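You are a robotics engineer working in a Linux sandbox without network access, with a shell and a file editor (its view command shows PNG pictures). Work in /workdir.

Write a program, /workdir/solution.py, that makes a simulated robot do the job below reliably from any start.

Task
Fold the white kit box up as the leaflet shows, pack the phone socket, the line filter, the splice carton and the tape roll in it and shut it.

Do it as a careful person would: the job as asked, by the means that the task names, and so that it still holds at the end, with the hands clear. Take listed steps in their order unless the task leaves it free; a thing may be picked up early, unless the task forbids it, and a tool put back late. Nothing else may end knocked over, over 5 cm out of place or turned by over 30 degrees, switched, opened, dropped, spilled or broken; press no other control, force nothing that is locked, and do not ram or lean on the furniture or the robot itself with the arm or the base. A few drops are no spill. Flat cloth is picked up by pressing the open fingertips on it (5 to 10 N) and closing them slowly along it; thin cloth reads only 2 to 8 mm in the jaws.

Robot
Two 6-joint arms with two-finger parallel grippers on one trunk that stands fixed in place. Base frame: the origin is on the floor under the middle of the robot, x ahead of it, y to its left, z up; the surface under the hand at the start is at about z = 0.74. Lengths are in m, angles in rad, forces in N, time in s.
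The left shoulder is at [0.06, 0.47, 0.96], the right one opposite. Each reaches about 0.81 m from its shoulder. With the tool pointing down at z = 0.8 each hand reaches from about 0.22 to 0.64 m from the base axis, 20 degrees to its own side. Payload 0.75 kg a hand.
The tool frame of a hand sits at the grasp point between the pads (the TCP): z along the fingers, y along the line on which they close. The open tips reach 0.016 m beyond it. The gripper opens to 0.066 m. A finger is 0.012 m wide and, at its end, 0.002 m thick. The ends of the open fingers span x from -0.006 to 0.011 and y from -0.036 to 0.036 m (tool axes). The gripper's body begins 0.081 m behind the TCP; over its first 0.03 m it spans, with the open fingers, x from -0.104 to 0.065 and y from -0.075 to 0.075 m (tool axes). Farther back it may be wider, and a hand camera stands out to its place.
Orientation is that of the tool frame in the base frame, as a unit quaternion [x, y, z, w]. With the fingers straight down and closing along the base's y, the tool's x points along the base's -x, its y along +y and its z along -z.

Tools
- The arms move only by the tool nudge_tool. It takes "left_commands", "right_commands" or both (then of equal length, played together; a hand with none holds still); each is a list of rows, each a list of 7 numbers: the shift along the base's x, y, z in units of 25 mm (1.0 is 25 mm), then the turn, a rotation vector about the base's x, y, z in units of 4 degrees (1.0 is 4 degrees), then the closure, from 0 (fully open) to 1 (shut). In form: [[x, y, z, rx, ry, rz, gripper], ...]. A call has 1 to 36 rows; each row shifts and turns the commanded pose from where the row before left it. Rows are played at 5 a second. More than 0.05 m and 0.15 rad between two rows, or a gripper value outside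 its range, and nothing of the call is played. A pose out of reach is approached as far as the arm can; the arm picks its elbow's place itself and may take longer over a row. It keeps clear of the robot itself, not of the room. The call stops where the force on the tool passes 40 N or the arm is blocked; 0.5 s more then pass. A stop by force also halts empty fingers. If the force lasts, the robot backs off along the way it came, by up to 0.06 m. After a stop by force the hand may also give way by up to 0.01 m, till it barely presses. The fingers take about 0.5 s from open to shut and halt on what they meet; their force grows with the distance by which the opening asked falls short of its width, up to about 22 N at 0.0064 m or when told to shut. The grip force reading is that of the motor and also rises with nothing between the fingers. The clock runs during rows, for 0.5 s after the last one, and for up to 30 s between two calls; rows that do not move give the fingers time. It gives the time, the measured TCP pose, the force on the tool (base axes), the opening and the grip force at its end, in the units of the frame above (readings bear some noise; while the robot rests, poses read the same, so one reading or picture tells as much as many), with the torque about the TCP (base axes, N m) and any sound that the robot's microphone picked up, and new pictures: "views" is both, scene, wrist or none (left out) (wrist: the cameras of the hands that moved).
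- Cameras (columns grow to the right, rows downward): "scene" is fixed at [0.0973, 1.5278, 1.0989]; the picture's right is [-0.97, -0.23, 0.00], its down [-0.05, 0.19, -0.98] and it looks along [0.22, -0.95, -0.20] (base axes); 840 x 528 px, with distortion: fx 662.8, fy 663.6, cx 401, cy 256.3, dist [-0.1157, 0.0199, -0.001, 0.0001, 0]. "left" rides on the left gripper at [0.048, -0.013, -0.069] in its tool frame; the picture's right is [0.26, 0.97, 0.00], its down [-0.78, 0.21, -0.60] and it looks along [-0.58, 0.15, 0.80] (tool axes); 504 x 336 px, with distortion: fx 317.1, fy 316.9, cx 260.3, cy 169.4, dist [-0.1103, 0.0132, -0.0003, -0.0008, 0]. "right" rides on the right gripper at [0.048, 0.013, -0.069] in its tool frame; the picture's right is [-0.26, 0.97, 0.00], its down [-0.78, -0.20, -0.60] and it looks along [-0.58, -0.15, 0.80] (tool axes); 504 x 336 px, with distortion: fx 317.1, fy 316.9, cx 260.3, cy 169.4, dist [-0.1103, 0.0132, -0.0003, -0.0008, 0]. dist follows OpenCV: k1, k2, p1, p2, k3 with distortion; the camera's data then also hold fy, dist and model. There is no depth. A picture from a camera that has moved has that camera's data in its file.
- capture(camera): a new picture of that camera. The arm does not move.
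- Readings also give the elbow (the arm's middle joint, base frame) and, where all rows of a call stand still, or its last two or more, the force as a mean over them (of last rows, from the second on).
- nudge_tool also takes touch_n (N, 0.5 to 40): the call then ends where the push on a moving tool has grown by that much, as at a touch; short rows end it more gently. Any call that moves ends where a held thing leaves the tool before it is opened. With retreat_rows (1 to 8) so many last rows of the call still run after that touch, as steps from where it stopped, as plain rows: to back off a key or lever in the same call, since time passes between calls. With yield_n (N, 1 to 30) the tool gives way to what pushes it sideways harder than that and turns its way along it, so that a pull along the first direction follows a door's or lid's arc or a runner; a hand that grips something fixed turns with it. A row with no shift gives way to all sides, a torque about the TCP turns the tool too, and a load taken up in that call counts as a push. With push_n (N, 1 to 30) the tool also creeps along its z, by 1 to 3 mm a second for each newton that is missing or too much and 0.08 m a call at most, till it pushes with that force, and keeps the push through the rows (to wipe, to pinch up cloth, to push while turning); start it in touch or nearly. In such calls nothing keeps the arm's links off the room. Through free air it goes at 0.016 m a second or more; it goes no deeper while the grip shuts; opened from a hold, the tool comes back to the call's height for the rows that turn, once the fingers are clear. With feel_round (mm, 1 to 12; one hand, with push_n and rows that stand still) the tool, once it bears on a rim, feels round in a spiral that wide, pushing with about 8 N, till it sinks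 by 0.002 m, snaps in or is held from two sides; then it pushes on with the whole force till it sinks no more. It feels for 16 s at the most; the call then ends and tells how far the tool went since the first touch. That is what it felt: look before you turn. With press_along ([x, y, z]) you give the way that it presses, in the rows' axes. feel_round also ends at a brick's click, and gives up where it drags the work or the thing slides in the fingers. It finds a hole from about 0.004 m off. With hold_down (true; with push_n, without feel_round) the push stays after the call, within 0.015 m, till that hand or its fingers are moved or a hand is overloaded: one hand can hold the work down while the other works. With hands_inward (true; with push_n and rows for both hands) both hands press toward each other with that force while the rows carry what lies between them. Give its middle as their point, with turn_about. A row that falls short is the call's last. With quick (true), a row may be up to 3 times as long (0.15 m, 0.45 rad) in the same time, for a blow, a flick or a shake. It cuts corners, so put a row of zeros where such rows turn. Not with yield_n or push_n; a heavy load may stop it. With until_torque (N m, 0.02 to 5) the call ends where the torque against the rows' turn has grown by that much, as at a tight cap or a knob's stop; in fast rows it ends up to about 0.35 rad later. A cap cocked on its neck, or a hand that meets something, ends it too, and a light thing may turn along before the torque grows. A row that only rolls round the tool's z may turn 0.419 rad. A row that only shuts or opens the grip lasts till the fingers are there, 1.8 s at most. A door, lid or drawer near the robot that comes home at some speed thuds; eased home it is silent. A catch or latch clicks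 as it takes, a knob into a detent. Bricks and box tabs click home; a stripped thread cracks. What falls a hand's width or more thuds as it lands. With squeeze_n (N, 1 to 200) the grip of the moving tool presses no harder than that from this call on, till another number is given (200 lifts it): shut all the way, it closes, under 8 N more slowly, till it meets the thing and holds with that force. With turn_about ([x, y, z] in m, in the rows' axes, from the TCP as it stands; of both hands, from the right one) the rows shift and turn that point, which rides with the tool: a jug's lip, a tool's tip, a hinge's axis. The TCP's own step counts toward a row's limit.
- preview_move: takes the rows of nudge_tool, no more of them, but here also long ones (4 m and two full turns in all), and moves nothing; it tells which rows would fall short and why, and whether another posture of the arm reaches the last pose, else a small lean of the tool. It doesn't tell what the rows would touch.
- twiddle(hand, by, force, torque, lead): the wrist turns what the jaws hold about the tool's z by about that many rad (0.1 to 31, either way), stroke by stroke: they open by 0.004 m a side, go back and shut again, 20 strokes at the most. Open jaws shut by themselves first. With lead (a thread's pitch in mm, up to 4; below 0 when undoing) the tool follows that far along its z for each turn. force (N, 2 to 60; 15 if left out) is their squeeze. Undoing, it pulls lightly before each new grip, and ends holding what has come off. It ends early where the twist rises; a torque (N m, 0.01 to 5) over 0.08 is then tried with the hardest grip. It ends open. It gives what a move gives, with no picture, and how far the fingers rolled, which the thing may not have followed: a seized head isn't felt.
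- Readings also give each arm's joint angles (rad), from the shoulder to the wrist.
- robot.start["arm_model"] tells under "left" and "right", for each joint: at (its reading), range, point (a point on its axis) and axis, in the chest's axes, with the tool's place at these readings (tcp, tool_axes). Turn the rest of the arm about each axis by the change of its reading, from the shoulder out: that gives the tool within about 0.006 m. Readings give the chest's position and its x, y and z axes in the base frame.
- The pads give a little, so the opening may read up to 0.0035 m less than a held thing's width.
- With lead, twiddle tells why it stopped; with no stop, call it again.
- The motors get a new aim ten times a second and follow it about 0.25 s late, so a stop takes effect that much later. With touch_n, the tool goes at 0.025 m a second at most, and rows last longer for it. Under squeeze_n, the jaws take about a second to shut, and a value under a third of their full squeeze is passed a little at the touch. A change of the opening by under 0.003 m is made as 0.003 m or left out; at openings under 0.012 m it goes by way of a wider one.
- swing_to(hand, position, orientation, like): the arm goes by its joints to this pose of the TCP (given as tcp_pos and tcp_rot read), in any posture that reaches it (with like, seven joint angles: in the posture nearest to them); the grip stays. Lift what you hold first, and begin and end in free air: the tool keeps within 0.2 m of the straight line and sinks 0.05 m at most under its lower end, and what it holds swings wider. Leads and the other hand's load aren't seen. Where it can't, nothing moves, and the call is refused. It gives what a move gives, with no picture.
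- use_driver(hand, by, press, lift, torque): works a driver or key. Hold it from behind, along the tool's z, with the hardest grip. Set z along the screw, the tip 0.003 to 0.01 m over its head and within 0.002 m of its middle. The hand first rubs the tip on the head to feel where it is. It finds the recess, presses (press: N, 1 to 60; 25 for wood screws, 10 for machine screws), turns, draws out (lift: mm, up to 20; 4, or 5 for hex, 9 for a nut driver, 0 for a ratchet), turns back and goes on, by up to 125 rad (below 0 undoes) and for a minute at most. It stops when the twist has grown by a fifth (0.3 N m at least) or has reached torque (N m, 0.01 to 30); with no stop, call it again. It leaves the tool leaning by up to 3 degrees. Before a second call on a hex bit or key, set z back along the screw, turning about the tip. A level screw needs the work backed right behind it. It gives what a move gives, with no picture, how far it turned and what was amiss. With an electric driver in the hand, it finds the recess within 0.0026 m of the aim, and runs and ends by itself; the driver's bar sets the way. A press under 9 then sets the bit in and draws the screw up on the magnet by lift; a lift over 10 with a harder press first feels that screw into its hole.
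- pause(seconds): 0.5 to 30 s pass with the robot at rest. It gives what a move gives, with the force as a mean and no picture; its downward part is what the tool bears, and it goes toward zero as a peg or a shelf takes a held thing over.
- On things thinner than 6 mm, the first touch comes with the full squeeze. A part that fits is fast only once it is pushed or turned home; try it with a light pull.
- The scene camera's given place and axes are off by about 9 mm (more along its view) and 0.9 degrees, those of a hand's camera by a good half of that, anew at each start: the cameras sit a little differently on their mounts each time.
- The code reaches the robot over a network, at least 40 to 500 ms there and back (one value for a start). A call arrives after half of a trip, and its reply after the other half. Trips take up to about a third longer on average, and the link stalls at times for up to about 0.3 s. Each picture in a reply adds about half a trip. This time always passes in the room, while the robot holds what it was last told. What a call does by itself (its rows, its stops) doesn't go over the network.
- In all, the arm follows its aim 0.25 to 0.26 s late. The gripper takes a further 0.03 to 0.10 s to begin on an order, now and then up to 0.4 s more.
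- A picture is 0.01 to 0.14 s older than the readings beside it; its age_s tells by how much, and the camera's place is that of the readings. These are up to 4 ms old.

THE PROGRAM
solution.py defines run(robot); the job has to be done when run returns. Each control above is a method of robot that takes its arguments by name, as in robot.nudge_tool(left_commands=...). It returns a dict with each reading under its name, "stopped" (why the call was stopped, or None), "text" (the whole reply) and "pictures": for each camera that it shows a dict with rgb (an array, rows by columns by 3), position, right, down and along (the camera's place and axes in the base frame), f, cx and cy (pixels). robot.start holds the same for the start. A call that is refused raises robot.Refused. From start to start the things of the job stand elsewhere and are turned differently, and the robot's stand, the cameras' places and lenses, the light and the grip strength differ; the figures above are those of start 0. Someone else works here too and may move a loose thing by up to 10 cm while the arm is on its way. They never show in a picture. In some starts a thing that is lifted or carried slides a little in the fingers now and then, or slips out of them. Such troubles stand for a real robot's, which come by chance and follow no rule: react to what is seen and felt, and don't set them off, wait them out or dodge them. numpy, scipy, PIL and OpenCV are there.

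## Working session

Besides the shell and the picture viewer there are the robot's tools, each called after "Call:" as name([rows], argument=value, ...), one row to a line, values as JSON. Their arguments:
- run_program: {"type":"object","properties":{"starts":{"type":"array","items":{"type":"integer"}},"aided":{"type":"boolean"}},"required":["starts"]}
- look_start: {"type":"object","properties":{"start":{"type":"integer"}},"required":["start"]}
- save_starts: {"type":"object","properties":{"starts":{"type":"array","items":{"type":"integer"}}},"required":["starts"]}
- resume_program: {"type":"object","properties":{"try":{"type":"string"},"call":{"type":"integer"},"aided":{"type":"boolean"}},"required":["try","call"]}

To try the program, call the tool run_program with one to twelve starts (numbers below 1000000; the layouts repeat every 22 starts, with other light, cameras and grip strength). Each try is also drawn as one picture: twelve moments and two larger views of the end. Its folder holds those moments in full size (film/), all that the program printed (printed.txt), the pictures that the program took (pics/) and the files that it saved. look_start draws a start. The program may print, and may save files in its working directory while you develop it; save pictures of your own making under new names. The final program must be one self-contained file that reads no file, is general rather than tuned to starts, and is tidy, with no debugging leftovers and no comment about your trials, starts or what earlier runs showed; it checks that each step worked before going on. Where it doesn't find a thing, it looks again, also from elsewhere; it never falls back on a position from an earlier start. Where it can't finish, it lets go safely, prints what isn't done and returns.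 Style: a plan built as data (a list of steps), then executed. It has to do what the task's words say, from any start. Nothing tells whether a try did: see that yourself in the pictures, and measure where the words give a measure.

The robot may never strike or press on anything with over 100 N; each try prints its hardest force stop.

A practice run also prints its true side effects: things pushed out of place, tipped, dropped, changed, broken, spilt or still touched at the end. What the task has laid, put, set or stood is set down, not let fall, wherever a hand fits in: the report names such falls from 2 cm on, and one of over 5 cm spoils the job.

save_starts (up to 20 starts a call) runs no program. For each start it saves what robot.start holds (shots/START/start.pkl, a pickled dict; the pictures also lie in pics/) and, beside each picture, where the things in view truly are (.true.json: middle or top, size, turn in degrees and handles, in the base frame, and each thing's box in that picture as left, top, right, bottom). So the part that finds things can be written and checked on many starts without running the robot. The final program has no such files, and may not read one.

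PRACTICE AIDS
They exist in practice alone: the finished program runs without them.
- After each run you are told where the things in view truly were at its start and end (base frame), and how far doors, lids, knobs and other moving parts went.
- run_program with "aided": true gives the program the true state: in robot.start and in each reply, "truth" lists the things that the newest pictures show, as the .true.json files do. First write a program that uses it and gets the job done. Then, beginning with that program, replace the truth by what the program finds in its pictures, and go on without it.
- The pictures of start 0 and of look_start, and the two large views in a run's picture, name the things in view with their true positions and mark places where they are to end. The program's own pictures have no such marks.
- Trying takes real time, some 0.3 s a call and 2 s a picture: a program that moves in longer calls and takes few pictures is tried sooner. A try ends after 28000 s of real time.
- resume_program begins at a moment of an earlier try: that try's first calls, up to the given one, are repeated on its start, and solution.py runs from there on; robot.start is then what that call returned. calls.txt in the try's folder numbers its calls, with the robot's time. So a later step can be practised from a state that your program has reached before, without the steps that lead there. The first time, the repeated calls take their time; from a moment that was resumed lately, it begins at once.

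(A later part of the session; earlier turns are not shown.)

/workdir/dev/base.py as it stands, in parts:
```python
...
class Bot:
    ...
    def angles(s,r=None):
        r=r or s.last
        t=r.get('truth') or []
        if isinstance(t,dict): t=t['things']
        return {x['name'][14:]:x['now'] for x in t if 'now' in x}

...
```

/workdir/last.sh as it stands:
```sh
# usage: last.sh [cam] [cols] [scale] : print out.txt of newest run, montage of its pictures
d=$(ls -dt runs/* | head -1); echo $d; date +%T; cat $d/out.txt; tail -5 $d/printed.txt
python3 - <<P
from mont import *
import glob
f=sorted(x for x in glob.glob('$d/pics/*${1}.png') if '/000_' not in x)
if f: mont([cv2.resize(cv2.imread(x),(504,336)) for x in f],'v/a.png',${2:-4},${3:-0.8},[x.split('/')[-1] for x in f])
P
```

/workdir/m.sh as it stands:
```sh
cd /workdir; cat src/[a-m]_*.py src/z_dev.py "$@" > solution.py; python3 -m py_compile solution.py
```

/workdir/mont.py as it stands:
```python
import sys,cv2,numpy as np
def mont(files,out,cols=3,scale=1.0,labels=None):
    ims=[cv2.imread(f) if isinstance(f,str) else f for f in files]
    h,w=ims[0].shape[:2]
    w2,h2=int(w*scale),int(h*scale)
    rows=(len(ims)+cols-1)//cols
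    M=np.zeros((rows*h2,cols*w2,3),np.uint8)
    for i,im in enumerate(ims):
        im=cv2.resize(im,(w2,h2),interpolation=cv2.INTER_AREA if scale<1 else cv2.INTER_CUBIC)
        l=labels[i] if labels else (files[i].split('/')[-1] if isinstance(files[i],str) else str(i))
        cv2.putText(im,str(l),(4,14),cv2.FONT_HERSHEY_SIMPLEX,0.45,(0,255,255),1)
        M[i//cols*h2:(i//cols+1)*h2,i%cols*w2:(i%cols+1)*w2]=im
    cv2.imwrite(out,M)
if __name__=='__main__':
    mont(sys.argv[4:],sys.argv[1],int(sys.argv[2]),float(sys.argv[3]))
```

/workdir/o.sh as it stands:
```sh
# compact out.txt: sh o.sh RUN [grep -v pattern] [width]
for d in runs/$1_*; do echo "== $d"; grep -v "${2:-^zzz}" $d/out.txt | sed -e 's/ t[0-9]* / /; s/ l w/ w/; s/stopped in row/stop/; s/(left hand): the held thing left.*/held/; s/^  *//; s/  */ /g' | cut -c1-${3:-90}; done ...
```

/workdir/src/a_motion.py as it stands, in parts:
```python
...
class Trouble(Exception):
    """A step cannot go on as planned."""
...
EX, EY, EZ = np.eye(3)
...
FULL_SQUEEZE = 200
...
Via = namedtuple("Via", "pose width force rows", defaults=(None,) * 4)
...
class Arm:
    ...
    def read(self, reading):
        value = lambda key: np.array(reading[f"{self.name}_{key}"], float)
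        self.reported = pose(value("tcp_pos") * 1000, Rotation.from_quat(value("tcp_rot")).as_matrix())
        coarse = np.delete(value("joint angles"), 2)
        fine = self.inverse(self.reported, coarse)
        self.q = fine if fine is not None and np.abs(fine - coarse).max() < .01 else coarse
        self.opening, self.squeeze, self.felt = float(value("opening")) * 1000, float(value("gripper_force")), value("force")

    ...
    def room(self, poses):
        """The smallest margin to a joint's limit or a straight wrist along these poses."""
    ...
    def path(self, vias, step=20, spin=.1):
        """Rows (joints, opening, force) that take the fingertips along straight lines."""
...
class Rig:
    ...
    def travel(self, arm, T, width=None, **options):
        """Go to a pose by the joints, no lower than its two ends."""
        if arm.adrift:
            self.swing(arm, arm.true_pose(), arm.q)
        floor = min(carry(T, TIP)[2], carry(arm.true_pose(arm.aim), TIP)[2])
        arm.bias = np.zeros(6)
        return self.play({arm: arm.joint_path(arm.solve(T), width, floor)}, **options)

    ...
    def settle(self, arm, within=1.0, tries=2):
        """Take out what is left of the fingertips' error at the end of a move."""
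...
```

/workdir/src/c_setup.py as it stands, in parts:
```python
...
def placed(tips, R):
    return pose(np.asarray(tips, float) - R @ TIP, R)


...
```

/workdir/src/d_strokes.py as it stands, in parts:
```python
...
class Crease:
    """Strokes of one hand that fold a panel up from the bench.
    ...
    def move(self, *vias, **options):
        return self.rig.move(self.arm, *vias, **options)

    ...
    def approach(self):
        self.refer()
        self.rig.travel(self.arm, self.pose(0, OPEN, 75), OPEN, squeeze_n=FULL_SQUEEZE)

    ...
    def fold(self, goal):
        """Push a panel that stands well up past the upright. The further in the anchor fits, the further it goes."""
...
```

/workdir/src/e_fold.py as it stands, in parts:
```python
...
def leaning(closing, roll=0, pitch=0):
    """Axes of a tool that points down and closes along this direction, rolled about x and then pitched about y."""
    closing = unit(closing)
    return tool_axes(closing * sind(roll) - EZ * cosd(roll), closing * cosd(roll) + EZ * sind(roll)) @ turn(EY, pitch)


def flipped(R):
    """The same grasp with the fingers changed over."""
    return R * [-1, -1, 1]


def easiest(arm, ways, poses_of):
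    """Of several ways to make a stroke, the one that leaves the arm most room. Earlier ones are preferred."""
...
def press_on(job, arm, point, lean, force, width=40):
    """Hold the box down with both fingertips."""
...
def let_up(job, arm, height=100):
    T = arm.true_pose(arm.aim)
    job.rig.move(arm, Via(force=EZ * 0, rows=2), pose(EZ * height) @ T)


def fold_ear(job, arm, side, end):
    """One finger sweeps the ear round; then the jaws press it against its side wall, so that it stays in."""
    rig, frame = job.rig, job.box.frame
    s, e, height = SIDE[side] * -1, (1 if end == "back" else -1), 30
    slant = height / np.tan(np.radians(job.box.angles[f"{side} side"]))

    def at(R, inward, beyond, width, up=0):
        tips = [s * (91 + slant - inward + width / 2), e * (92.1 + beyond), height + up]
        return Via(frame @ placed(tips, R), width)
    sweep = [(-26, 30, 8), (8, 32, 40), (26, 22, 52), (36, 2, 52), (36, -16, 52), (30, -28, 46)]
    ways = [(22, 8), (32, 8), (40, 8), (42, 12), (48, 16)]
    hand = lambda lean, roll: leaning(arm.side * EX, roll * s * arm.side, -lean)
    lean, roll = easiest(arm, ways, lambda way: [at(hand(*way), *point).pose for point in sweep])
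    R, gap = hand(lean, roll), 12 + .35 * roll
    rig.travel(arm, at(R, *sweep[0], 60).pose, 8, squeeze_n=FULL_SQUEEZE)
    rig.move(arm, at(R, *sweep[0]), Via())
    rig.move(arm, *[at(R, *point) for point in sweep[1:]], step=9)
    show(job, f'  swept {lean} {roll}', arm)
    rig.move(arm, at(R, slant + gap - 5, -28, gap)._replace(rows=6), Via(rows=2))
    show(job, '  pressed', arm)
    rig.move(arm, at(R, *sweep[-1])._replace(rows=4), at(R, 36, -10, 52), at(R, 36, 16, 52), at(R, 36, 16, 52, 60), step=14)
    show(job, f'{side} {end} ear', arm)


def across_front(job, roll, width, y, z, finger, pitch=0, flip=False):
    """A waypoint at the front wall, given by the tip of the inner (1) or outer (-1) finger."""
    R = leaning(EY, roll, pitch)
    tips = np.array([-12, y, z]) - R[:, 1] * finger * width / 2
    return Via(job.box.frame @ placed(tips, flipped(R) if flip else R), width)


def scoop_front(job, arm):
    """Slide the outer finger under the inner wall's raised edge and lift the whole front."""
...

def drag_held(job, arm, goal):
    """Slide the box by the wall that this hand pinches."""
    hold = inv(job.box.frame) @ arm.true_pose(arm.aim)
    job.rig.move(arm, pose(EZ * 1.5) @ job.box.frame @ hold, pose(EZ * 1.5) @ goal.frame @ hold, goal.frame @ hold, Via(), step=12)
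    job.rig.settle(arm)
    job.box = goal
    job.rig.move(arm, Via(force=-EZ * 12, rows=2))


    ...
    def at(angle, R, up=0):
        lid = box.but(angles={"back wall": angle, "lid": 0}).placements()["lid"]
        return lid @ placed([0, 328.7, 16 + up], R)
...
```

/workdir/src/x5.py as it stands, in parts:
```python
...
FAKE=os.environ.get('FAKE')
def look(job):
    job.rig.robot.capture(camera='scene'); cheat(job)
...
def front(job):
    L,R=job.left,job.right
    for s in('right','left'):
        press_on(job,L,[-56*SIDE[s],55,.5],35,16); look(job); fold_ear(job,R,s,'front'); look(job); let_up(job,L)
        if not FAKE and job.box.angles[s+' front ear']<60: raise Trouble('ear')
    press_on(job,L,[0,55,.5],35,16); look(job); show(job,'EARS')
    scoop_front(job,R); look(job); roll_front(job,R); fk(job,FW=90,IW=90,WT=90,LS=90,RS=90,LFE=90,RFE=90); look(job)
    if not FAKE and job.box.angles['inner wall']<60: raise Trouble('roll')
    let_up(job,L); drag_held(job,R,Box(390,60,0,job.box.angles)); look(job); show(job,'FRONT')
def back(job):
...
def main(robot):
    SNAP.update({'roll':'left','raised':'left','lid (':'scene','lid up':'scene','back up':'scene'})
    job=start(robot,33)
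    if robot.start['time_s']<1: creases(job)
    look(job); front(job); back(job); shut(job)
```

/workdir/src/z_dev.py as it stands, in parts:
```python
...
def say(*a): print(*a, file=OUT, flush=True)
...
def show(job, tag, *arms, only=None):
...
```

Call:
resume_program(try="038_start14", call=310, aided=true)

```text
start 14: the program ran to its end; ended at 789 s after 58 calls; force stops 0; side effects: kit box is still touched; kit box roll is still touched; picture: runs/041_start14/film.png
truly, at the start (base frame, m): white kit box middle [0.421, 0.092, 0.741], turned 6.0 degrees; phone socket middle [0.322, -0.235, 0.752], turned -99.0 degrees; white kit box inside top [0.421, 0.093, 0.742], turned 6.0 degrees; line filter middle [0.441, -0.206, 0.751], turned -88.0 degrees; splice carton middle [0.549, -0.219, 0.752], turned -80.0 degrees; tape roll middle [0.652, -0.23, 0.749], turned -173.0 degrees; white kit box inner wall middle [0.44, -0.084, 0.741], turned to -0.0 degrees (shut 90.0, open 0.0); white kit box left side middle [0.304, 0.079, 0.741], turned to 0.0 degrees (shut 90.0, open 0.0); white kit box wall top middle [0.437, -0.057, 0.741], turned to -0.0 degrees (shut 90.0, open 0.0); white kit box left front ear middle [0.318, -0.041, 0.741], turned to -0.0 degrees (shut 90.0, open 0.0); white kit box front wall middle [0.434, -0.028, 0.741], turned to -0.0 degrees (shut 90.0, open 0.0); white kit box left back ear middle [0.292, 0.199, 0.741], turned to 0.0 degrees (shut 90.0, open 0.0); white kit box back wall middle [0.408, 0.212, 0.741], turned to -0.0 degrees (shut 90.0, open 0.0); white kit box right front ear middle [0.55, -0.017, 0.741], turned to -0.0 degrees (shut 90.0, open 0.0); white kit box left lid wing middle [0.287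, 0.32, 0.741], turned to 0.0 degrees (shut 90.0, open 0.0); white kit box right side middle [0.537, 0.104, 0.741], turned to 0.0 degrees (shut 90.0, open 0.0)
truly, at the end (base frame, m): white kit box middle [0.387, 0.163, 0.741], turned 1.0 degrees; phone socket middle [0.322, -0.235, 0.752], turned -99.0 degrees; white kit box inside top [0.387, 0.164, 0.742], turned 1.0 degrees; line filter middle [0.441, -0.206, 0.751], turned -88.0 degrees; tape roll middle [0.652, -0.23, 0.749], turned -173.0 degrees; white kit box front wall middle [0.387, 0.077, 0.766], turned to 109.9 degrees (shut 90.0, open 0.0); white kit box wall top middle [0.387, 0.087, 0.792], turned to 0.9 degrees (shut 90.0, open 0.0); white kit box inner wall middle [0.387, 0.101, 0.817], turned to 8.9 degrees (shut 90.0, open 0.0); white kit box back wall middle [0.385, 0.284, 0.741], turned to 0.1 degrees (shut 90.0, open 0.0); white kit box left front ear middle [0.301, 0.085, 0.777], turned to 121.4 degrees (shut 90.0, open 0.0); white kit box right front ear middle [0.471, 0.089, 0.775], turned to 125.4 degrees (shut 90.0, open 0.0); white kit box right side middle [0.491, 0.164, 0.763], turned to 58.5 degrees (shut 90.0, open 0.0); white kit box right back ear middle [0.49, 0.284, 0.763], turned to -0.8 degrees (shut 90.0, open 0.0); white kit box left side middle [0.28, 0.162, 0.762], turned to 52.9 degrees (shut 90.0, open 0.0); white kit box left back ear middle [0.279, 0.282, 0.761], turned to -1.1 degrees (shut 90.0, open 0.0); white kit box lid middle [0.384, 0.401, 0.741], turned to -0.1 degrees (shut 90.0, open 0.0)
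truly, parts that move: white kit box inner wall turns from 90 (shut) to 0 (open) degrees: -0 at the start, -0 to 19.1 on the way, 8.9 at the end; white kit box left side turns from 90 (shut) to 0 (open) degrees: 0 at the start, 0 to 74.5 on the way, 52.9 at the end; white kit box wall top turns from 90 (shut) to 0 (open) degrees: -0 at the start, -0 to 10.6 on the way, 0.9 at the end; white kit box left front ear turns from 90 (shut) to 0 (open) degrees: -0 at the start, -0.1 to 155.9 on the way, 121.4 at the end; white kit box front wall turns from 90 (shut) to 0 (open) degrees: -0 at the start, -0.1 to 130.8 on the way, 109.9 at the end; white kit box left back ear turns from 90 (shut) to 0 (open) degrees: 0 at the start, -3.4 to 0 on the way, -1.1 at the end; white kit box back wall turns from 90 (shut) to 0 (open) degrees: -0 at the start, -0 to 0.3 on the way, 0.1 at the end; white kit box right front ear turns from 90 (shut) to 0 (open) degrees: -0 at the start, -0.3 to 167.1 on the way, 125.4 at the end
```

```bash
cd /workdir && sh o.sh 041 'zzz' 130
```

```text
== runs/041_start14
held c9 l[57,52,3] w39.6 g0 F17 | 0.0,-0.1,0.0 LS67 RS74 RW94
swept 48 16 c13 r[91,-65,31] w46.4 g0 F16 | 0.0,0.2,-0.0 LS67 RS72 RFE135 IW6 RW94
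pressed c14 r[96,-68,35] w16.2 g2 F16 | -1.9,1.6,-1.2 LS67 RS77 RFE167 RBE-6 IW6 RW94
right front ear c15 r[87,-110,88] w52.2 g0 F5 | -1.9,1.6,-1.2 LS67 RS74 RFE90 IW6 RW94
held c20 l[-56,51,3] w39.8 g1 F21 | -0.1,-0.0,-0.1 LS67 RS74 RFE90 IW6
swept 22 8 c24 r[-94,-65,31] w45.9 g0 F16 | 0.0,0.2,0.1 LS64 RS74 RFE90 IW6 LW88
pressed c25 r[-97,-62,31] w13.2 g2 F16 | 1.8,1.5,1.1 LS74 RS74 RFE90 LBE-3 IW6 LW88
left front ear c26 r[-95,-108,91] w52.2 g0 F5 | 1.8,1.5,1.1 LS64 RS74 RFE90 IW6 LW88
held c32 l[1,53,3] w39.6 g0 F17 | -1.1,-0.1,0.1 LS64 RS74 LFE92 RFE90 IW6
EARS c33 | 0.0,-0.0,-0.0 LS64 RS74 LFE92 RFE90 IW6
under c38 r[-10,-156,25] w64.3 g0 F12 | -0.0,0.2,-0.0 LS64 RS74 LFE92 RFE90 FW6 WT4 IW12
raised c40 r[-8,-85,87] w64.3 g0 F15 | -0.0,0.2,-0.0 LS64 RS74 LFE92 RFE90 FW73 WT4 IW12
scooped c41 r[-11,-225,80] w64.3 g0 F10 | -0.0,0.2,-0.0 LS64 RS74 LFE92 RFE90 FW33 IW9
roll3 (-20, False) c45 r[-9,-133,53] w33.8 g0 F5 | 0.0,0.0,-0.0 LS64 RS74 LFE92 RFE90 FW68 WT3 IW12
roll5 (-20, False) c47 r[-8,-92,57] w36.9 g0 F11 | 0.0,0.0,-0.0 LS64 RS73 LFE113 RFE123 FW100 WT5 IW12
roll6 (-20, False) c49 r[-7,-80,56] w39.7 g0 F8 | 0.0,0.0,-0.0 LS64 RS69 LFE136 RFE143 FW113 WT6 IW13
roll7 (-20, False) c51 r[-7,-74,53] w40.0 g0 F15 | 0.0,0.0,-0.0 LS64 RS68 LFE145 RFE153 FW119 WT11 IW19
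roll9 (-20, False) c53 r[-8,-77,37] w27.2 g0 F17 | 0.0,0.0,-0.0 LS55 RS56 LFE155 RFE157 FW131 IW10
roll11 (-20, False) c55 r[-8,-92,22] w6.5 g0 F19 | 0.0,0.2,0.0 LS53 RS57 LFE126 RFE129 FW113 IW9
rolled c57 r[-9,-92,21] w0.0 g26 F14 | 0.0,0.2,0.0 LS53 RS58 LFE121 RFE125 FW110 IW9
Traceback (most recent call last):
File "solution.py", line 1161, in run
try: main(L)
~~~~^^^
File "solution.py", line 1217, in main
look(job); front(job); back(job); shut(job)
~~~~~^^^^^
File "solution.py", line 1201, in front
if not FAKE and job.box.angles['inner wall']<60: raise Trouble('roll')
^^^^^^^^^^^^^^^^^^^^^
<run_path>.Trouble: roll

real 152 sim None
11:58:01
```

```bash
cd /workdir && sh last.sh left 4 0.8 > /dev/null; echo
```

```text
(no output)
```

View /workdir/v/a.png

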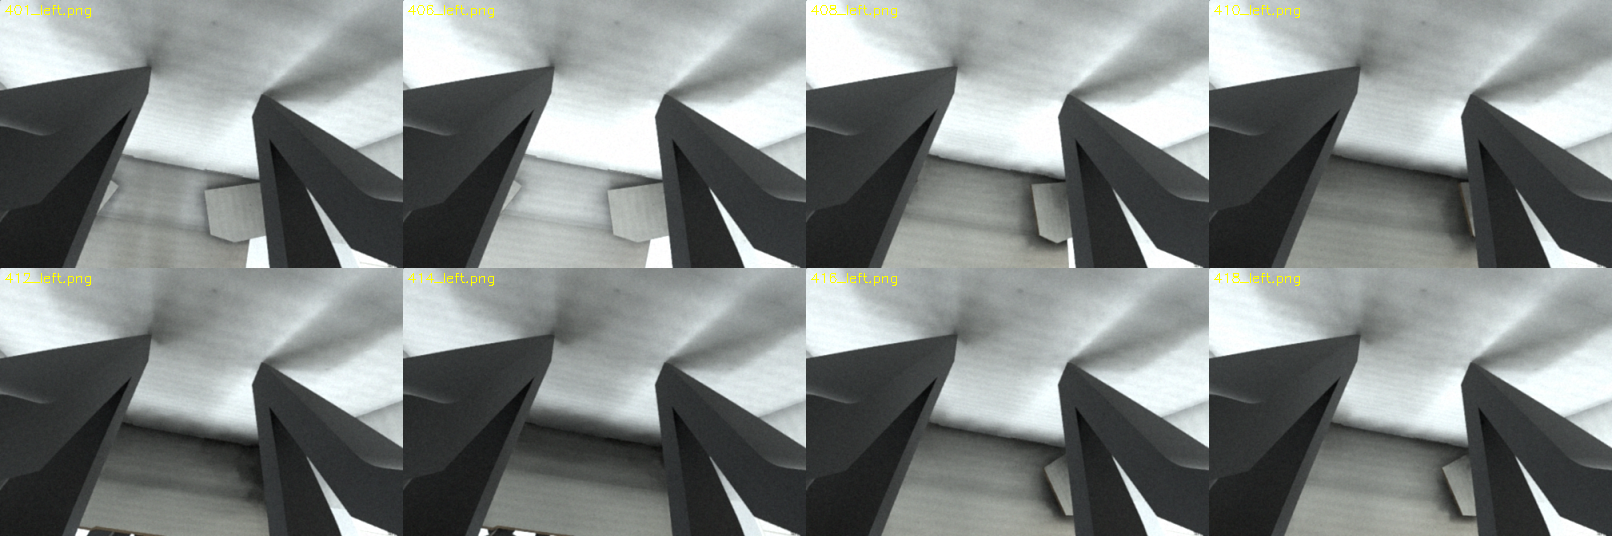

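```bash
cd /workdir
python3 - <<'E'
s=open('src/e_fold.py').read()
a=s.index("def across_front"); b=s.index("def drag_held")
s=s[:a]+'''def across_front(job, arm, path):
    """Waypoints in front of the box from (roll, opening, y, z of the outer fingertip), with the hand turned as suits the arm."""
    def vias(way):
        result = []
        for roll, width, y, z in path:
            R = leaning(EY, roll, way[0] * np.interp(y, [-150, -100], [0, 1]))
            tips = np.array([-12, y, z]) + R[:, 1] * width / 2
            result.append(Via(job.box.frame @ placed(tips, flipped(R) if way[1] else R), width))
        return result
    ways = [(pitch, flip) for pitch in (0, -12, -20, -28) for flip in (False, True)]
    way = easiest(arm, ways, lambda way: [via.pose for via in vias(way)])
    say('  way', way, round(arm.room([via.pose for via in vias(way)]), 2))
    return vias(way)


def crease_inner_wall(job, arm):
    """Slide a finger under the inner wall's raised edge and turn the wall up past the upright."""
    rig = job.rig
    above, before, *stroke = across_front(job, arm, [
        (36, 34, -213, 70), (36, 34, -213, 4.4), (36, 34, -213, 2.4), (36, 34, -192, 2.4), (36, 32, -185, 12), (40, 28, -175, 28),
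        (44, 25, -160, 37), (46, 24, -137, 37), (46, 40, -170, 38), (46, 60, -205, 45)])
    rig.travel(arm, above.pose, above.width, squeeze_n=FULL_SQUEEZE)
    rig.move(arm, before, Via())
    rig.settle(arm)
    rig.move(arm, *stroke[:3], step=6)
    show(job, '  under', arm)
    rig.move(arm, *stroke[3:6], step=9)
    show(job, '  over', arm)
    rig.move(arm, *stroke[6:])
    show(job, 'creased', arm)


def roll_front(job, arm):
    """The outer finger raises the front wall and backs it; the inner one takes the inner wall over the ears."""
    rig = job.rig
    above, before, *stroke = across_front(job, arm, [
        (45, 66, -205, 50), (45, 66, -172, 6), (45, 66, -165, 2.6), (45, 66, -147, 2.8), (45, 66, -139, 9), (45, 66, -131, 24),
        (46, 66, -118, 37), (48, 66, -102, 44), (50, 66, -88, 43), (48, 50, -90, 41), (40, 44, -96, 40), (28, 41, -96.5, 41),
        (15, 39.5, -96.5, 39), (10, 35, -96, 32), (8, 27, -96, 24), (4, 12, -95.5, 20), (2, 6, -95, 19)])
    rig.travel(arm, above.pose, above.width, squeeze_n=FULL_SQUEEZE)
    rig.move(arm, before, Via())
    rig.settle(arm)
    for a, b in ((0, 4), (4, 7), (7, 9), (9, 11), (11, 13), (13, 15)):
        rig.move(arm, *stroke[a:b], step=7, spin=.07)
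        show(job, f'  roll{b}', arm)
    rig.move(arm, Via(width=0, rows=2), Via(rows=3))
    show(job, 'rolled', arm)


'''+s[b:]
open('src/e_fold.py','w').write(s)
s=open('src/x5.py').read()
s=s.replace("""    press_on(job,L,[0,55,.5],35,16); look(job); show(job,'EARS')
    scoop_front(job,R); look(job); roll_front""","""    look(job); show(job,'EARS')
    press_on(job,L,[0,-106,.5],48,18,8); look(job); crease_inner_wall(job,R); let_up(job,L); look(job)
    press_on(job,L,[0,55,.5],35,16); look(job); show(job,'INNER')
    roll_front""")
s=s.replace("    for s in('right','left'):\n        press_on","    for s in('right','left'):\n        if job.box.angles[s+' front ear']>60: continue\n        press_on")
s=s.replace("SNAP.update({'roll':'left','raised':'left',","SNAP.update({'roll':'left',")
open('src/x5.py','w').write(s)
E
sh m.sh src/x5.py && python3 fake.py 14 | grep 'way\|~\|real\|Trouble\|roll[0-9e]' | cut -c1-70
```

```text
  way (0, False) 0.42
  way (-28, False) 0.02
  roll4 c188 t450 r[-12,-108,47] w66.0 g22 F1 | 0.0,0.0,0.0 LS72 RS72 
               ~~~~~^^^^^
    ~~~~~~~~~~^^^^^^^
    ~~~~~~~~^^^^^^^^^^^^^^^^^^^^^^^^^^^^^^^^^^^^^
                           ~~~~~~~~^^^^^^^^^^^^^^^^^^
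    raise Trouble(f"the {self.name} hand does not reach {np.round(T[:3
Trouble: the right hand does not reach [375.  68. 817.]
real 2 sim None
```

```bash
cd /workdir && sed -i 's/way\[0\] \* np.interp(y, \[-150, -100\], \[0, 1\])/way[0] * np.interp(roll, [10, 42], [1, 0])/' src/e_fold.py && sh m.sh src/x5.py && python3 fake.py 14 | grep 'way\|~\|real\|Trouble\|roll[0-9e]' | cut -c1-70
```

```text
  way (0, False) 0.42
  way (-28, False) 0.12
  roll4 c188 t450 r[-12,-108,47] w66.0 g22 F1 | 0.0,0.0,0.0 LS72 RS72 
  roll7 c190 t453 r[-12,-67,68] w66.0 g22 F1 | 0.0,0.0,0.0 LS72 RS72 I
  roll9 c192 t455 r[-12,-79,54] w44.0 g22 F1 | 0.0,0.0,0.0 LS72 RS72 I
  roll11 c194 t457 r[-12,-77,44] w39.5 g22 F1 | 0.0,0.0,0.0 LS72 RS72 
  roll13 c196 t459 r[-12,-83,26] w27.0 g22 F1 | 0.0,0.0,0.0 LS72 RS72 
  roll15 c198 t460 r[-12,-92,19] w6.0 g22 F1 | 0.0,0.0,0.0 LS72 RS72 I
rolled c200 t462 r[-12,-92,19] w0.0 g22 F1 | 0.0,0.0,0.0 LS72 RS72 IW7
real 3 sim None
```

Call:
resume_program(try="038_start14", call=310, aided=true)

```text
start 14: the program ran to its end; ended at 799 s after 68 calls; force stops 0; side effects: kit box is still touched; kit box inner is still touched; picture: runs/042_start14/film.png
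truly, at the start (base frame, m): white kit box middle [0.421, 0.092, 0.741], turned 6.0 degrees; phone socket middle [0.322, -0.235, 0.752], turned -99.0 degrees; white kit box inside top [0.421, 0.093, 0.742], turned 6.0 degrees; line filter middle [0.441, -0.206, 0.751], turned -88.0 degrees; splice carton middle [0.549, -0.219, 0.752], turned -80.0 degrees; tape roll middle [0.652, -0.23, 0.749], turned -173.0 degrees; white kit box inner wall middle [0.44, -0.084, 0.741], turned to -0.0 degrees (shut 90.0, open 0.0); white kit box left side middle [0.304, 0.079, 0.741], turned to 0.0 degrees (shut 90.0, open 0.0); white kit box wall top middle [0.437, -0.057, 0.741], turned to -0.0 degrees (shut 90.0, open 0.0); white kit box left front ear middle [0.318, -0.041, 0.741], turned to -0.0 degrees (shut 90.0, open 0.0); white kit box front wall middle [0.434, -0.028, 0.741], turned to -0.0 degrees (shut 90.0, open 0.0); white kit box left back ear middle [0.292, 0.199, 0.741], turned to 0.0 degrees (shut 90.0, open 0.0); white kit box back wall middle [0.408, 0.212, 0.741], turned to -0.0 degrees (shut 90.0, open 0.0); white kit box right front ear middle [0.55, -0.017, 0.741], turned to -0.0 degrees (shut 90.0, open 0.0); white kit box left lid wing middle [0.287, 0.32, 0.741], turned to 0.0 degrees (shut 90.0, open 0.0); white kit box right side middle [0.537, 0.104, 0.741], turned to 0.0 degrees (shut 90.0, open 0.0)
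truly, at the end (base frame, m): white kit box middle [0.387, 0.165, 0.741], turned 1.0 degrees; phone socket middle [0.322, -0.235, 0.752], turned -99.0 degrees; white kit box inside top [0.387, 0.166, 0.742], turned 1.0 degrees; line filter middle [0.441, -0.206, 0.751], turned -88.0 degrees; splice carton middle [0.549, -0.219, 0.752], turned -80.0 degrees; tape roll middle [0.652, -0.23, 0.749], turned -173.0 degrees; white kit box inner wall middle [0.388, 0.106, 0.797], turned to 13.3 degrees (shut 90.0, open 0.0); white kit box wall top middle [0.388, 0.078, 0.794], turned to 66.3 degrees (shut 90.0, open 0.0); white kit box front wall middle [0.388, 0.073, 0.767], turned to 95.3 degrees (shut 90.0, open 0.0); white kit box back wall middle [0.386, 0.286, 0.741], turned to 0.2 degrees (shut 90.0, open 0.0); white kit box left front ear middle [0.312, 0.094, 0.77], turned to 138.8 degrees (shut 90.0, open 0.0); white kit box right front ear middle [0.461, 0.093, 0.769], turned to 131.6 degrees (shut 90.0, open 0.0); white kit box left side middle [0.292, 0.164, 0.767], turned to 80.4 degrees (shut 90.0, open 0.0); white kit box right side middle [0.481, 0.166, 0.767], turned to 82.6 degrees (shut 90.0, open 0.0); white kit box left back ear middle [0.29, 0.284, 0.766], turned to -1.2 degrees (shut 90.0, open 0.0); white kit box right back ear middle [0.48, 0.286, 0.766], turned to -1.3 degrees (shut 90.0, open 0.0)
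truly, parts that move: white kit box inner wall turns from 90 (shut) to 0 (open) degrees: -0 at the start, -0 to 25.8 on the way, 13.3 at the end; white kit box left side turns from 90 (shut) to 0 (open) degrees: 0 at the start, 0 to 80.4 on the way, 80.4 at the end; white kit box wall top turns from 90 (shut) to 0 (open) degrees: -0 at the start, -0 to 66.3 on the way, 66.3 at the end; white kit box left front ear turns from 90 (shut) to 0 (open) degrees: -0 at the start, -0.1 to 138.8 on the way, 138.8 at the end; white kit box front wall turns from 90 (shut) to 0 (open) degrees: -0 at the start, -0.1 to 96.6 on the way, 95.3 at the end; white kit box left back ear turns from 90 (shut) to 0 (open) degrees: 0 at the start, -2.8 to 0 on the way, -1.2 at the end; white kit box back wall turns from 90 (shut) to 0 (open) degrees: -0 at the start, -0.5 to 0.3 on the way, 0.2 at the end; white kit box right front ear turns from 90 (shut) to 0 (open) degrees: -0 at the start, -0.3 to 161.6 on the way, 131.6 at the end
```

```bash
cd /workdir && sh o.sh 042 'swept\|pressed c' 130
```

```text
== runs/042_start14
held c9 l[57,52,3] w39.5 g0 F15 | 0.0,-0.1,0.0 LS67 RS75 RW94
right front ear c15 r[87,-111,88] w51.7 g0 F6 | -1.9,1.6,-1.2 LS67 RS74 RFE87 IW6 RW94
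held c22 l[-55,52,3] w39.5 g0 F15 | -0.0,0.3,0.1 LS67 RS74 RFE87 IW6
left front ear c28 r[-94,-109,92] w52.0 g0 F6 | 2.0,2.7,1.1 LS64 RS74 RFE87 IW6 LW88
EARS c31 | 0.0,-0.0,0.0 LS64 RS74 LFE91 RFE87 IW6
held c36 l[5,-104,3] w7.7 g0 F20 | 0.0,-0.0,0.0 LS64 RS74 LFE91 RFE87 IW6
way (0, False) 0.45
under c41 r[-10,-174,20] w31.2 g1 F7 | 0.0,0.5,-0.0 LS64 RS74 LFE91 RFE87 IW19
over c42 r[-6,-132,45] w23.6 g0 F12 | 0.0,0.5,-0.0 LS64 RS74 LFE91 RFE87 IW26
creased c43 r[-13,-184,68] w60.0 g0 F11 | 0.0,0.5,-0.0 LS64 RS74 LFE91 RFE87 IW11
held c50 l[-1,52,3] w39.7 g0 F20 | 0.0,-0.0,-0.0 LS64 RS74 LFE91 RFE87 WT36 IW11
INNER c51 | 0.0,-0.0,-0.0 LS64 RS74 LFE91 RFE87 WT36 IW11
way (-28, False) 0.13
roll4 c55 r[-7,-114,43] w66.0 g0 F7 | -0.0,-0.1,-0.1 LS64 RS74 LFE91 RFE87 FW30 WT36 IW10
roll7 c57 r[-8,-71,69] w66.0 g0 F13 | -0.0,-0.1,-0.1 LS64 RS74 LFE110 RFE107 FW95 WT32 IW10
roll9 c59 r[-8,-80,56] w43.5 g1 F5 | -0.0,-0.1,-0.1 LS65 RS75 LFE111 RFE104 FW88 WT49 IW14
roll11 c61 r[-8,-75,57] w40.3 g0 F18 | -0.0,-0.1,-0.1 LS72 RS80 LFE130 RFE118 FW96 WT53 IW18
roll13 c63 r[-7,-72,57] w27.2 g1 F24 | -0.0,-0.1,-0.1 LS75 RS80 LFE134 RFE124 FW96 WT56 IW17
roll15 c65 r[-7,-74,56] w6.6 g2 F17 | -0.0,-0.1,-0.1 LS79 RS81 LFE138 RFE132 FW96 WT64 IW12
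rolled c67 r[-8,-74,56] w0.0 g26 F15 | -0.0,-0.1,-0.1 LS80 RS83 LFE139 RFE132 FW95 WT66 IW13
Traceback (most recent call last):
File "solution.py", line 1168, in run
try: main(L)
~~~~^^^
File "solution.py", line 1227, in main
look(job); front(job); back(job); shut(job)
~~~~~^^^^^
File "solution.py", line 1211, in front
if not FAKE and job.box.angles['inner wall']<60: raise Trouble('roll')
^^^^^^^^^^^^^^^^^^^^^
<run_path>.Trouble: roll

real 142 sim None
12:07:01
```

```bash
cd /workdir && sh last.sh left 4 0.8 > /dev/null; echo
```

```text
(no output)
```

View /workdir/v/a.png

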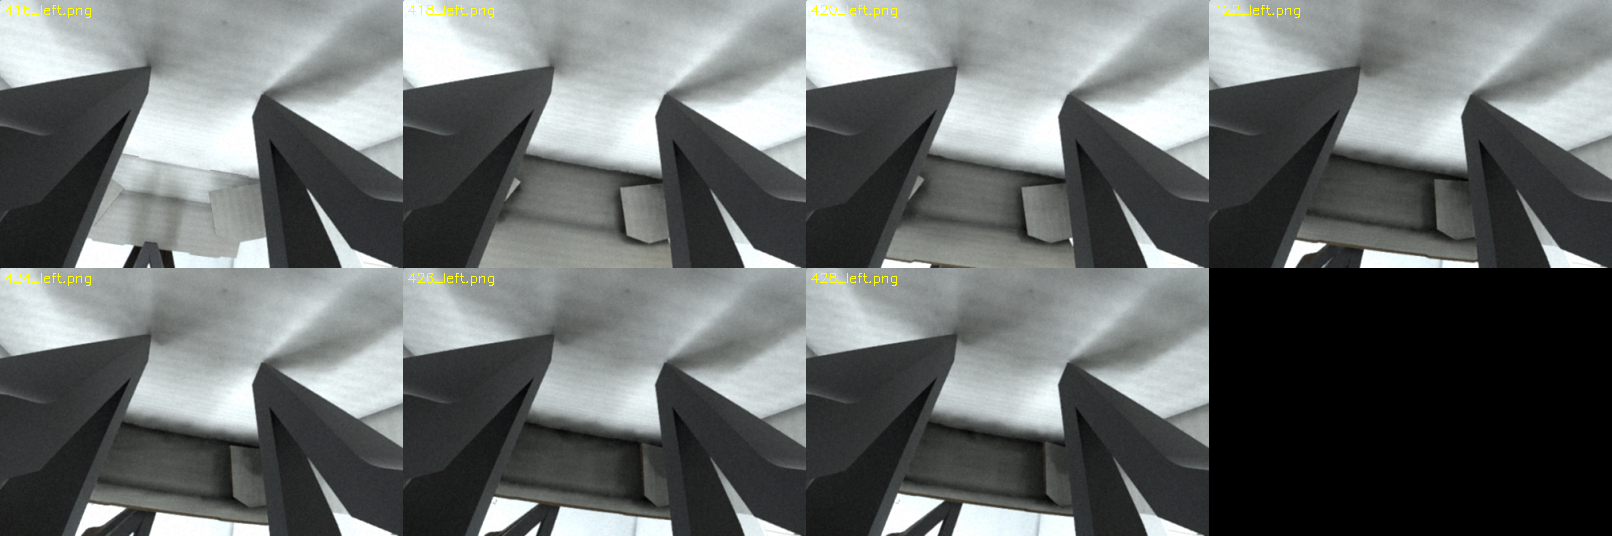

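```bash
cd /workdir
python3 - <<'E'
s=open('src/e_fold.py').read()
a=s.index("def across_front"); b=s.index("def drag_held")
s=s[:a]+'''def across_front(job, arm, x, path):
    """Waypoints in front of the box from (roll, opening, y, z of the outer fingertip), with the hand turned as suits the arm."""
    def vias(way):
        result = []
        for roll, width, y, z in path:
            R = leaning(EY, roll, way[0] * np.interp(roll, [10, 42], [1, 0]))
            tips = np.array([x, y, z]) + R[:, 1] * width / 2
            result.append(Via(job.box.frame @ placed(tips, flipped(R) if way[1] else R), width))
        return result
    ways = [(pitch, flip) for pitch in (0, -12, -20, -28) for flip in (False, True)]
    way = easiest(arm, ways, lambda way: [via.pose for via in vias(way)])
    say('  way', way, round(arm.room([via.pose for via in vias(way)]), 2))
    return vias(way)


def scoop(job, arm, x, path):
    """Slide a finger under the inner wall's raised edge, then follow this path."""
    rig = job.rig
    above, before, *stroke = across_front(job, arm, x, [(36, 34, -213, 70), (36, 34, -213, 4.4), (36, 34, -213, 2.4),
                                                        (36, 34, -192, 2.4), (36, 34, -183, 11), *path, (36, 60, -215, 45)])
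    rig.travel(arm, above.pose, above.width, squeeze_n=FULL_SQUEEZE)
    rig.move(arm, before, Via())
    rig.settle(arm)
    rig.move(arm, *stroke[:3], step=6)
    rig.move(arm, *stroke[3:-3], Via(), step=9)
    show(job, '  over', arm)
    rig.move(arm, *stroke[-3:])
    show(job, 'scooped', arm)


def scoop_front(job, arm):
    scoop(job, arm, -12, [(36, 50, -165, 24), (36, 60, -145, 48), (36, 60, -128, 59), (36, 66, -145, 48), (36, 66, -185, 42)])


def crease_inner_wall(job, arm):
    scoop(job, arm, 45, [(40, 28, -175, 28), (44, 25, -160, 37), (46, 24, -137, 37), (48, 10, -121, 29), (50, 5, -112, 16),
                         (46, 24, -132, 36), (46, 40, -165, 40)])


def roll_front(job, arm):
    """The outer finger raises the front wall and backs it; the inner one takes the inner wall over the ears."""
    rig = job.rig
    above, *stroke = across_front(job, arm, -12, [
        (45, 66, -185, 55), (45, 66, -160, 15), (45, 66, -148, 4), (45, 66, -136, 4), (45, 66, -132, 12), (47, 66, -128, 27),
        (54, 66, -119, 37), (60, 66, -113.5, 40), (55, 48, -113.5, 40), (40, 46, -113.5, 40), (24, 44, -113.5, 40), (18, 42, -105, 42),
        (12, 40, -96.5, 42), (10, 37, -96, 33), (8, 27, -96, 24), (4, 12, -95.5, 20), (2, 6, -95, 19)])
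    rig.travel(arm, above.pose, above.width, squeeze_n=FULL_SQUEEZE)
    for a, b in ((0, 7), (7, 10), (10, 12), (12, 14), (14, 16)):
        rig.move(arm, *stroke[a:b], Via(), step=7, spin=.07)
        show(job, f'  roll{b}', arm)
    rig.move(arm, Via(width=0, rows=2), Via(rows=3))
    show(job, 'rolled', arm)


'''+s[b:]
s=s.replace("""    rig.move(arm, at(R, slant + gap - 5, -28, gap)._replace(rows=6), Via(rows=2))
    show(job, '  pressed', arm)
    rig.move(arm, at(R, *sweep[-1])._replace(rows=4), at(R, 36, -10, 52), at(R, 36, 16, 52), at(R, 36, 16, 52, 60), step=14)
""","""    if end == "back":
        rig.move(arm, at(R, slant + gap - 2, -28, gap)._replace(rows=6), Via(rows=2))
        show(job, '  pressed', arm)
        rig.move(arm, at(R, *sweep[-1])._replace(rows=4))
    rig.move(arm, at(R, 36, -10, 52), at(R, 36, 22, 52), at(R, 36, 22, 52, 60), step=14)
""").replace("12 + .35 * roll","7 + .35 * roll")
open('src/e_fold.py','w').write(s)
s=open('src/x5.py').read()
s=s.replace("""look(job); let_up(job,L)
        if not FAKE and job.box.angles[s+' front ear']<60: raise Trouble('ear')
    look(job); show(job,'EARS')
""","""look(job)
        if not FAKE and job.box.angles[s+' front ear']<55: raise Trouble('ear')
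        if s=='left': scoop_front(job,R)
        let_up(job,L)
    look(job); show(job,'EARS')
""").replace("[0,-106,.5],48","[0,-104,.5],50")
s=s.replace("    look(job); front(job)","""    else:
        for n in('left side','right side'):
            look(job); c=Crease(job,job.left,n); c.approach(); c.fold(170)
    look(job); front(job)""")
s=s.replace("if job.box.angles['inner wall']<60","if job.box.angles['inner wall']<50").replace("and job.box.angles['inner wall']<60","and job.box.angles['inner wall']<50")
open('src/x5.py','w').write(s)
E
sh m.sh src/x5.py && python3 fake.py 14 | grep 'way\|~\|real\|Trouble\|roll[0-9e]' | cut -c1-70
```

```text
  way (0, False) 0.42
  way (0, False) 0.24
  way (-28, False) 0.12
  roll7 c190 t459 r[-12,-97,69] w66.0 g22 F1 | 0.0,0.0,0.0 LS72 RS72 I
  roll10 c192 t462 r[-12,-93,49] w44.0 g22 F1 | 0.0,0.0,0.0 LS72 RS72 
  roll12 c194 t464 r[-12,-77,46] w40.0 g22 F1 | 0.0,0.0,0.0 LS72 RS72 
  roll14 c196 t466 r[-12,-83,26] w27.0 g22 F1 | 0.0,0.0,0.0 LS72 RS72 
  roll16 c198 t467 r[-12,-92,19] w6.0 g22 F1 | 0.0,0.0,0.0 LS72 RS72 I
rolled c200 t469 r[-12,-92,19] w0.0 g22 F1 | 0.0,0.0,0.0 LS72 RS72 IW7
real 3 sim None
```

Call:
resume_program(try="038_start14", call=310, aided=true)

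```text
start 14: the program ran to its end; ended at 813 s after 63 calls; force stops 0; side effects: kit box front is still touched; kit box inner is still touched; picture: runs/043_start14/film.png
truly, at the start (base frame, m): white kit box middle [0.421, 0.092, 0.741], turned 6.0 degrees; phone socket middle [0.322, -0.235, 0.752], turned -99.0 degrees; white kit box inside top [0.421, 0.093, 0.742], turned 6.0 degrees; line filter middle [0.441, -0.206, 0.751], turned -88.0 degrees; splice carton middle [0.549, -0.219, 0.752], turned -80.0 degrees; tape roll middle [0.652, -0.23, 0.749], turned -173.0 degrees; white kit box inner wall middle [0.44, -0.084, 0.741], turned to -0.0 degrees (shut 90.0, open 0.0); white kit box left side middle [0.304, 0.079, 0.741], turned to 0.0 degrees (shut 90.0, open 0.0); white kit box wall top middle [0.437, -0.057, 0.741], turned to -0.0 degrees (shut 90.0, open 0.0); white kit box left front ear middle [0.318, -0.041, 0.741], turned to -0.0 degrees (shut 90.0, open 0.0); white kit box front wall middle [0.434, -0.028, 0.741], turned to -0.0 degrees (shut 90.0, open 0.0); white kit box left back ear middle [0.292, 0.199, 0.741], turned to 0.0 degrees (shut 90.0, open 0.0); white kit box back wall middle [0.408, 0.212, 0.741], turned to -0.0 degrees (shut 90.0, open 0.0); white kit box right front ear middle [0.55, -0.017, 0.741], turned to -0.0 degrees (shut 90.0, open 0.0); white kit box left lid wing middle [0.287, 0.32, 0.741], turned to 0.0 degrees (shut 90.0, open 0.0); white kit box right side middle [0.537, 0.104, 0.741], turned to 0.0 degrees (shut 90.0, open 0.0)
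truly, at the end (base frame, m): white kit box middle [0.411, 0.169, 0.742], turned 11.0 degrees; phone socket middle [0.322, -0.235, 0.752], turned -99.0 degrees; white kit box inside top [0.41, 0.171, 0.743], turned 11.0 degrees; line filter middle [0.441, -0.206, 0.751], turned -88.0 degrees; tape roll middle [0.652, -0.23, 0.749], turned -173.0 degrees; white kit box front wall middle [0.434, 0.051, 0.741], turned to 0.6 degrees (shut 90.0, open 0.0); white kit box wall top middle [0.439, 0.023, 0.741], turned to 8.7 degrees (shut 90.0, open 0.0); white kit box inner wall middle [0.444, -0.001, 0.753], turned to 18.5 degrees (shut 90.0, open 0.0); white kit box right front ear middle [0.499, 0.082, 0.772], turned to 68.9 degrees (shut 90.0, open 0.0); white kit box left front ear middle [0.362, 0.061, 0.772], turned to 80.8 degrees (shut 90.0, open 0.0); white kit box right side middle [0.505, 0.188, 0.767], turned to 78.4 degrees (shut 90.0, open 0.0); white kit box left side middle [0.316, 0.151, 0.767], turned to 77.5 degrees (shut 90.0, open 0.0); white kit box back wall middle [0.387, 0.288, 0.742], turned to -0.9 degrees (shut 90.0, open 0.0); white kit box right back ear middle [0.49, 0.306, 0.766], turned to -16.5 degrees (shut 90.0, open 0.0); white kit box left back ear middle [0.28, 0.262, 0.765], turned to -29.4 degrees (shut 90.0, open 0.0); kit box leaflet middle [0.816, 0.081, 0.873], turned -87.0 degrees
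truly, parts that move: white kit box inner wall turns from 90 (shut) to 0 (open) degrees: -0 at the start, -0 to 18.5 on the way, 18.5 at the end; white kit box left side turns from 90 (shut) to 0 (open) degrees: 0 at the start, 0 to 155.5 on the way, 77.5 at the end; white kit box wall top turns from 90 (shut) to 0 (open) degrees: -0 at the start, -0 to 8.7 on the way, 8.7 at the end; white kit box left front ear turns from 90 (shut) to 0 (open) degrees: -0 at the start, -32.1 to 158.9 on the way, 80.8 at the end; white kit box front wall turns from 90 (shut) to 0 (open) degrees: -0 at the start, -0.1 to 22.1 on the way, 0.6 at the end; white kit box left back ear turns from 90 (shut) to 0 (open) degrees: 0 at the start, -59.4 to 0 on the way, -29.4 at the end; white kit box back wall turns from 90 (shut) to 0 (open) degrees: -0 at the start, -0.9 to 0.5 on the way, -0.9 at the end; white kit box right front ear turns from 90 (shut) to 0 (open) degrees: -0 at the start, -36.9 to 137.8 on the way, 68.9 at the end
```

```bash
cd /workdir && sh o.sh 043 'held\|way' 130; sh last.sh left 4 0.8 > /dev/null
```

```text
== runs/043_start14
back d48.1 c12 w65.7 g0 F10 | 21.9,-8.4,1.6 LS86
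over 170 i50 w13 d46.4 c20 w14.9 g8 F18 | -2.0,0.7,0.1 RS157
up d50.9 c22 w65.5 g0 F5 | -6.7,1.1,-0.1 RS87
swept 48 16 c32 r[90,-63,30] w45.9 g1 F17 | 0.2,-0.0,0.0 LS85 RS79 RFE138 LBE-32 RBE-17 IW7 RW94
right front ear c33 r[86,-114,91] w52.0 g0 F5 | 0.2,-0.0,0.0 LS85 RS79 RFE69 LBE-32 RBE-17 IW7 RW94
swept 32 8 c43 r[-86,-66,29] w45.6 g0 F14 | 12.5,17.1,8.5 LS78 RS79 LFE159 RFE69 LBE-30 RBE-16 IW7 LW88
left front ear c44 r[-87,-113,91] w51.9 g0 F5 | 12.5,17.1,8.6 LS78 RS79 LFE81 LBE-30 RBE-16 IW7 LW88
over c49 r[-7,-109,76] w61.2 g0 F17 | 0.3,-0.0,0.1 LS78 RS78 LFE81 RFE79 LBE-29 RBE-16 LW88 RW94
scooped c50 r[-13,-191,64] w60.4 g0 F14 | 0.3,-0.0,0.1 LS78 RS78 LFE81 RFE69 LBE-29 RBE-16 LW88 RW94
EARS c52 | 0.0,-0.0,0.0 LS78 RS78 LFE81 RFE69 LBE-29 RBE-16 FW22 IW9
, -137, 37), (48, 10, -121, 29), (50, 5, -112, 16),
~~~~~^^^^^^^^^^^^^^^^^^^^^^^^^^^^^^^^^^^^^^^^^^^^^^^^^^^^^^^^^^^^^^^^^^^^^^^^^^^^^^^^^^^^^^^^^^^^^^^^^^^^^^^^^^^^^^^^^^
(46, 24, -132, 36), (46, 40, -165, 40)])
^^^^^^^^^^^^^^^^^^^^^^^^^^^^^^^^^^^^^^^^
File "solution.py", line 1020, in scoop
rig.move(arm, *stroke[3:-3], Via(), step=9)
~~~~~~~~^^^^^^^^^^^^^^^^^^^^^^^^^^^^^^^^^^^
File "solution.py", line 298, in move
return self.play({arm: arm.path(vias, step, spin)}, **options)
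~~~~~~~~^^^^^^^^^^^^^^^^^^
File "solution.py", line 230, in path
q1 = self.solve(pose(a + (b - a) * (t + dt) - R @ TIP, R), q)
File "solution.py", line 185, in solve
raise Trouble(f"the {self.name} hand does not reach {np.round(T[:3, 3])}")
<run_path>.Trouble: the right hand does not reach [482. 40. 791.]

real 132 sim 812.8
12:14:53
```

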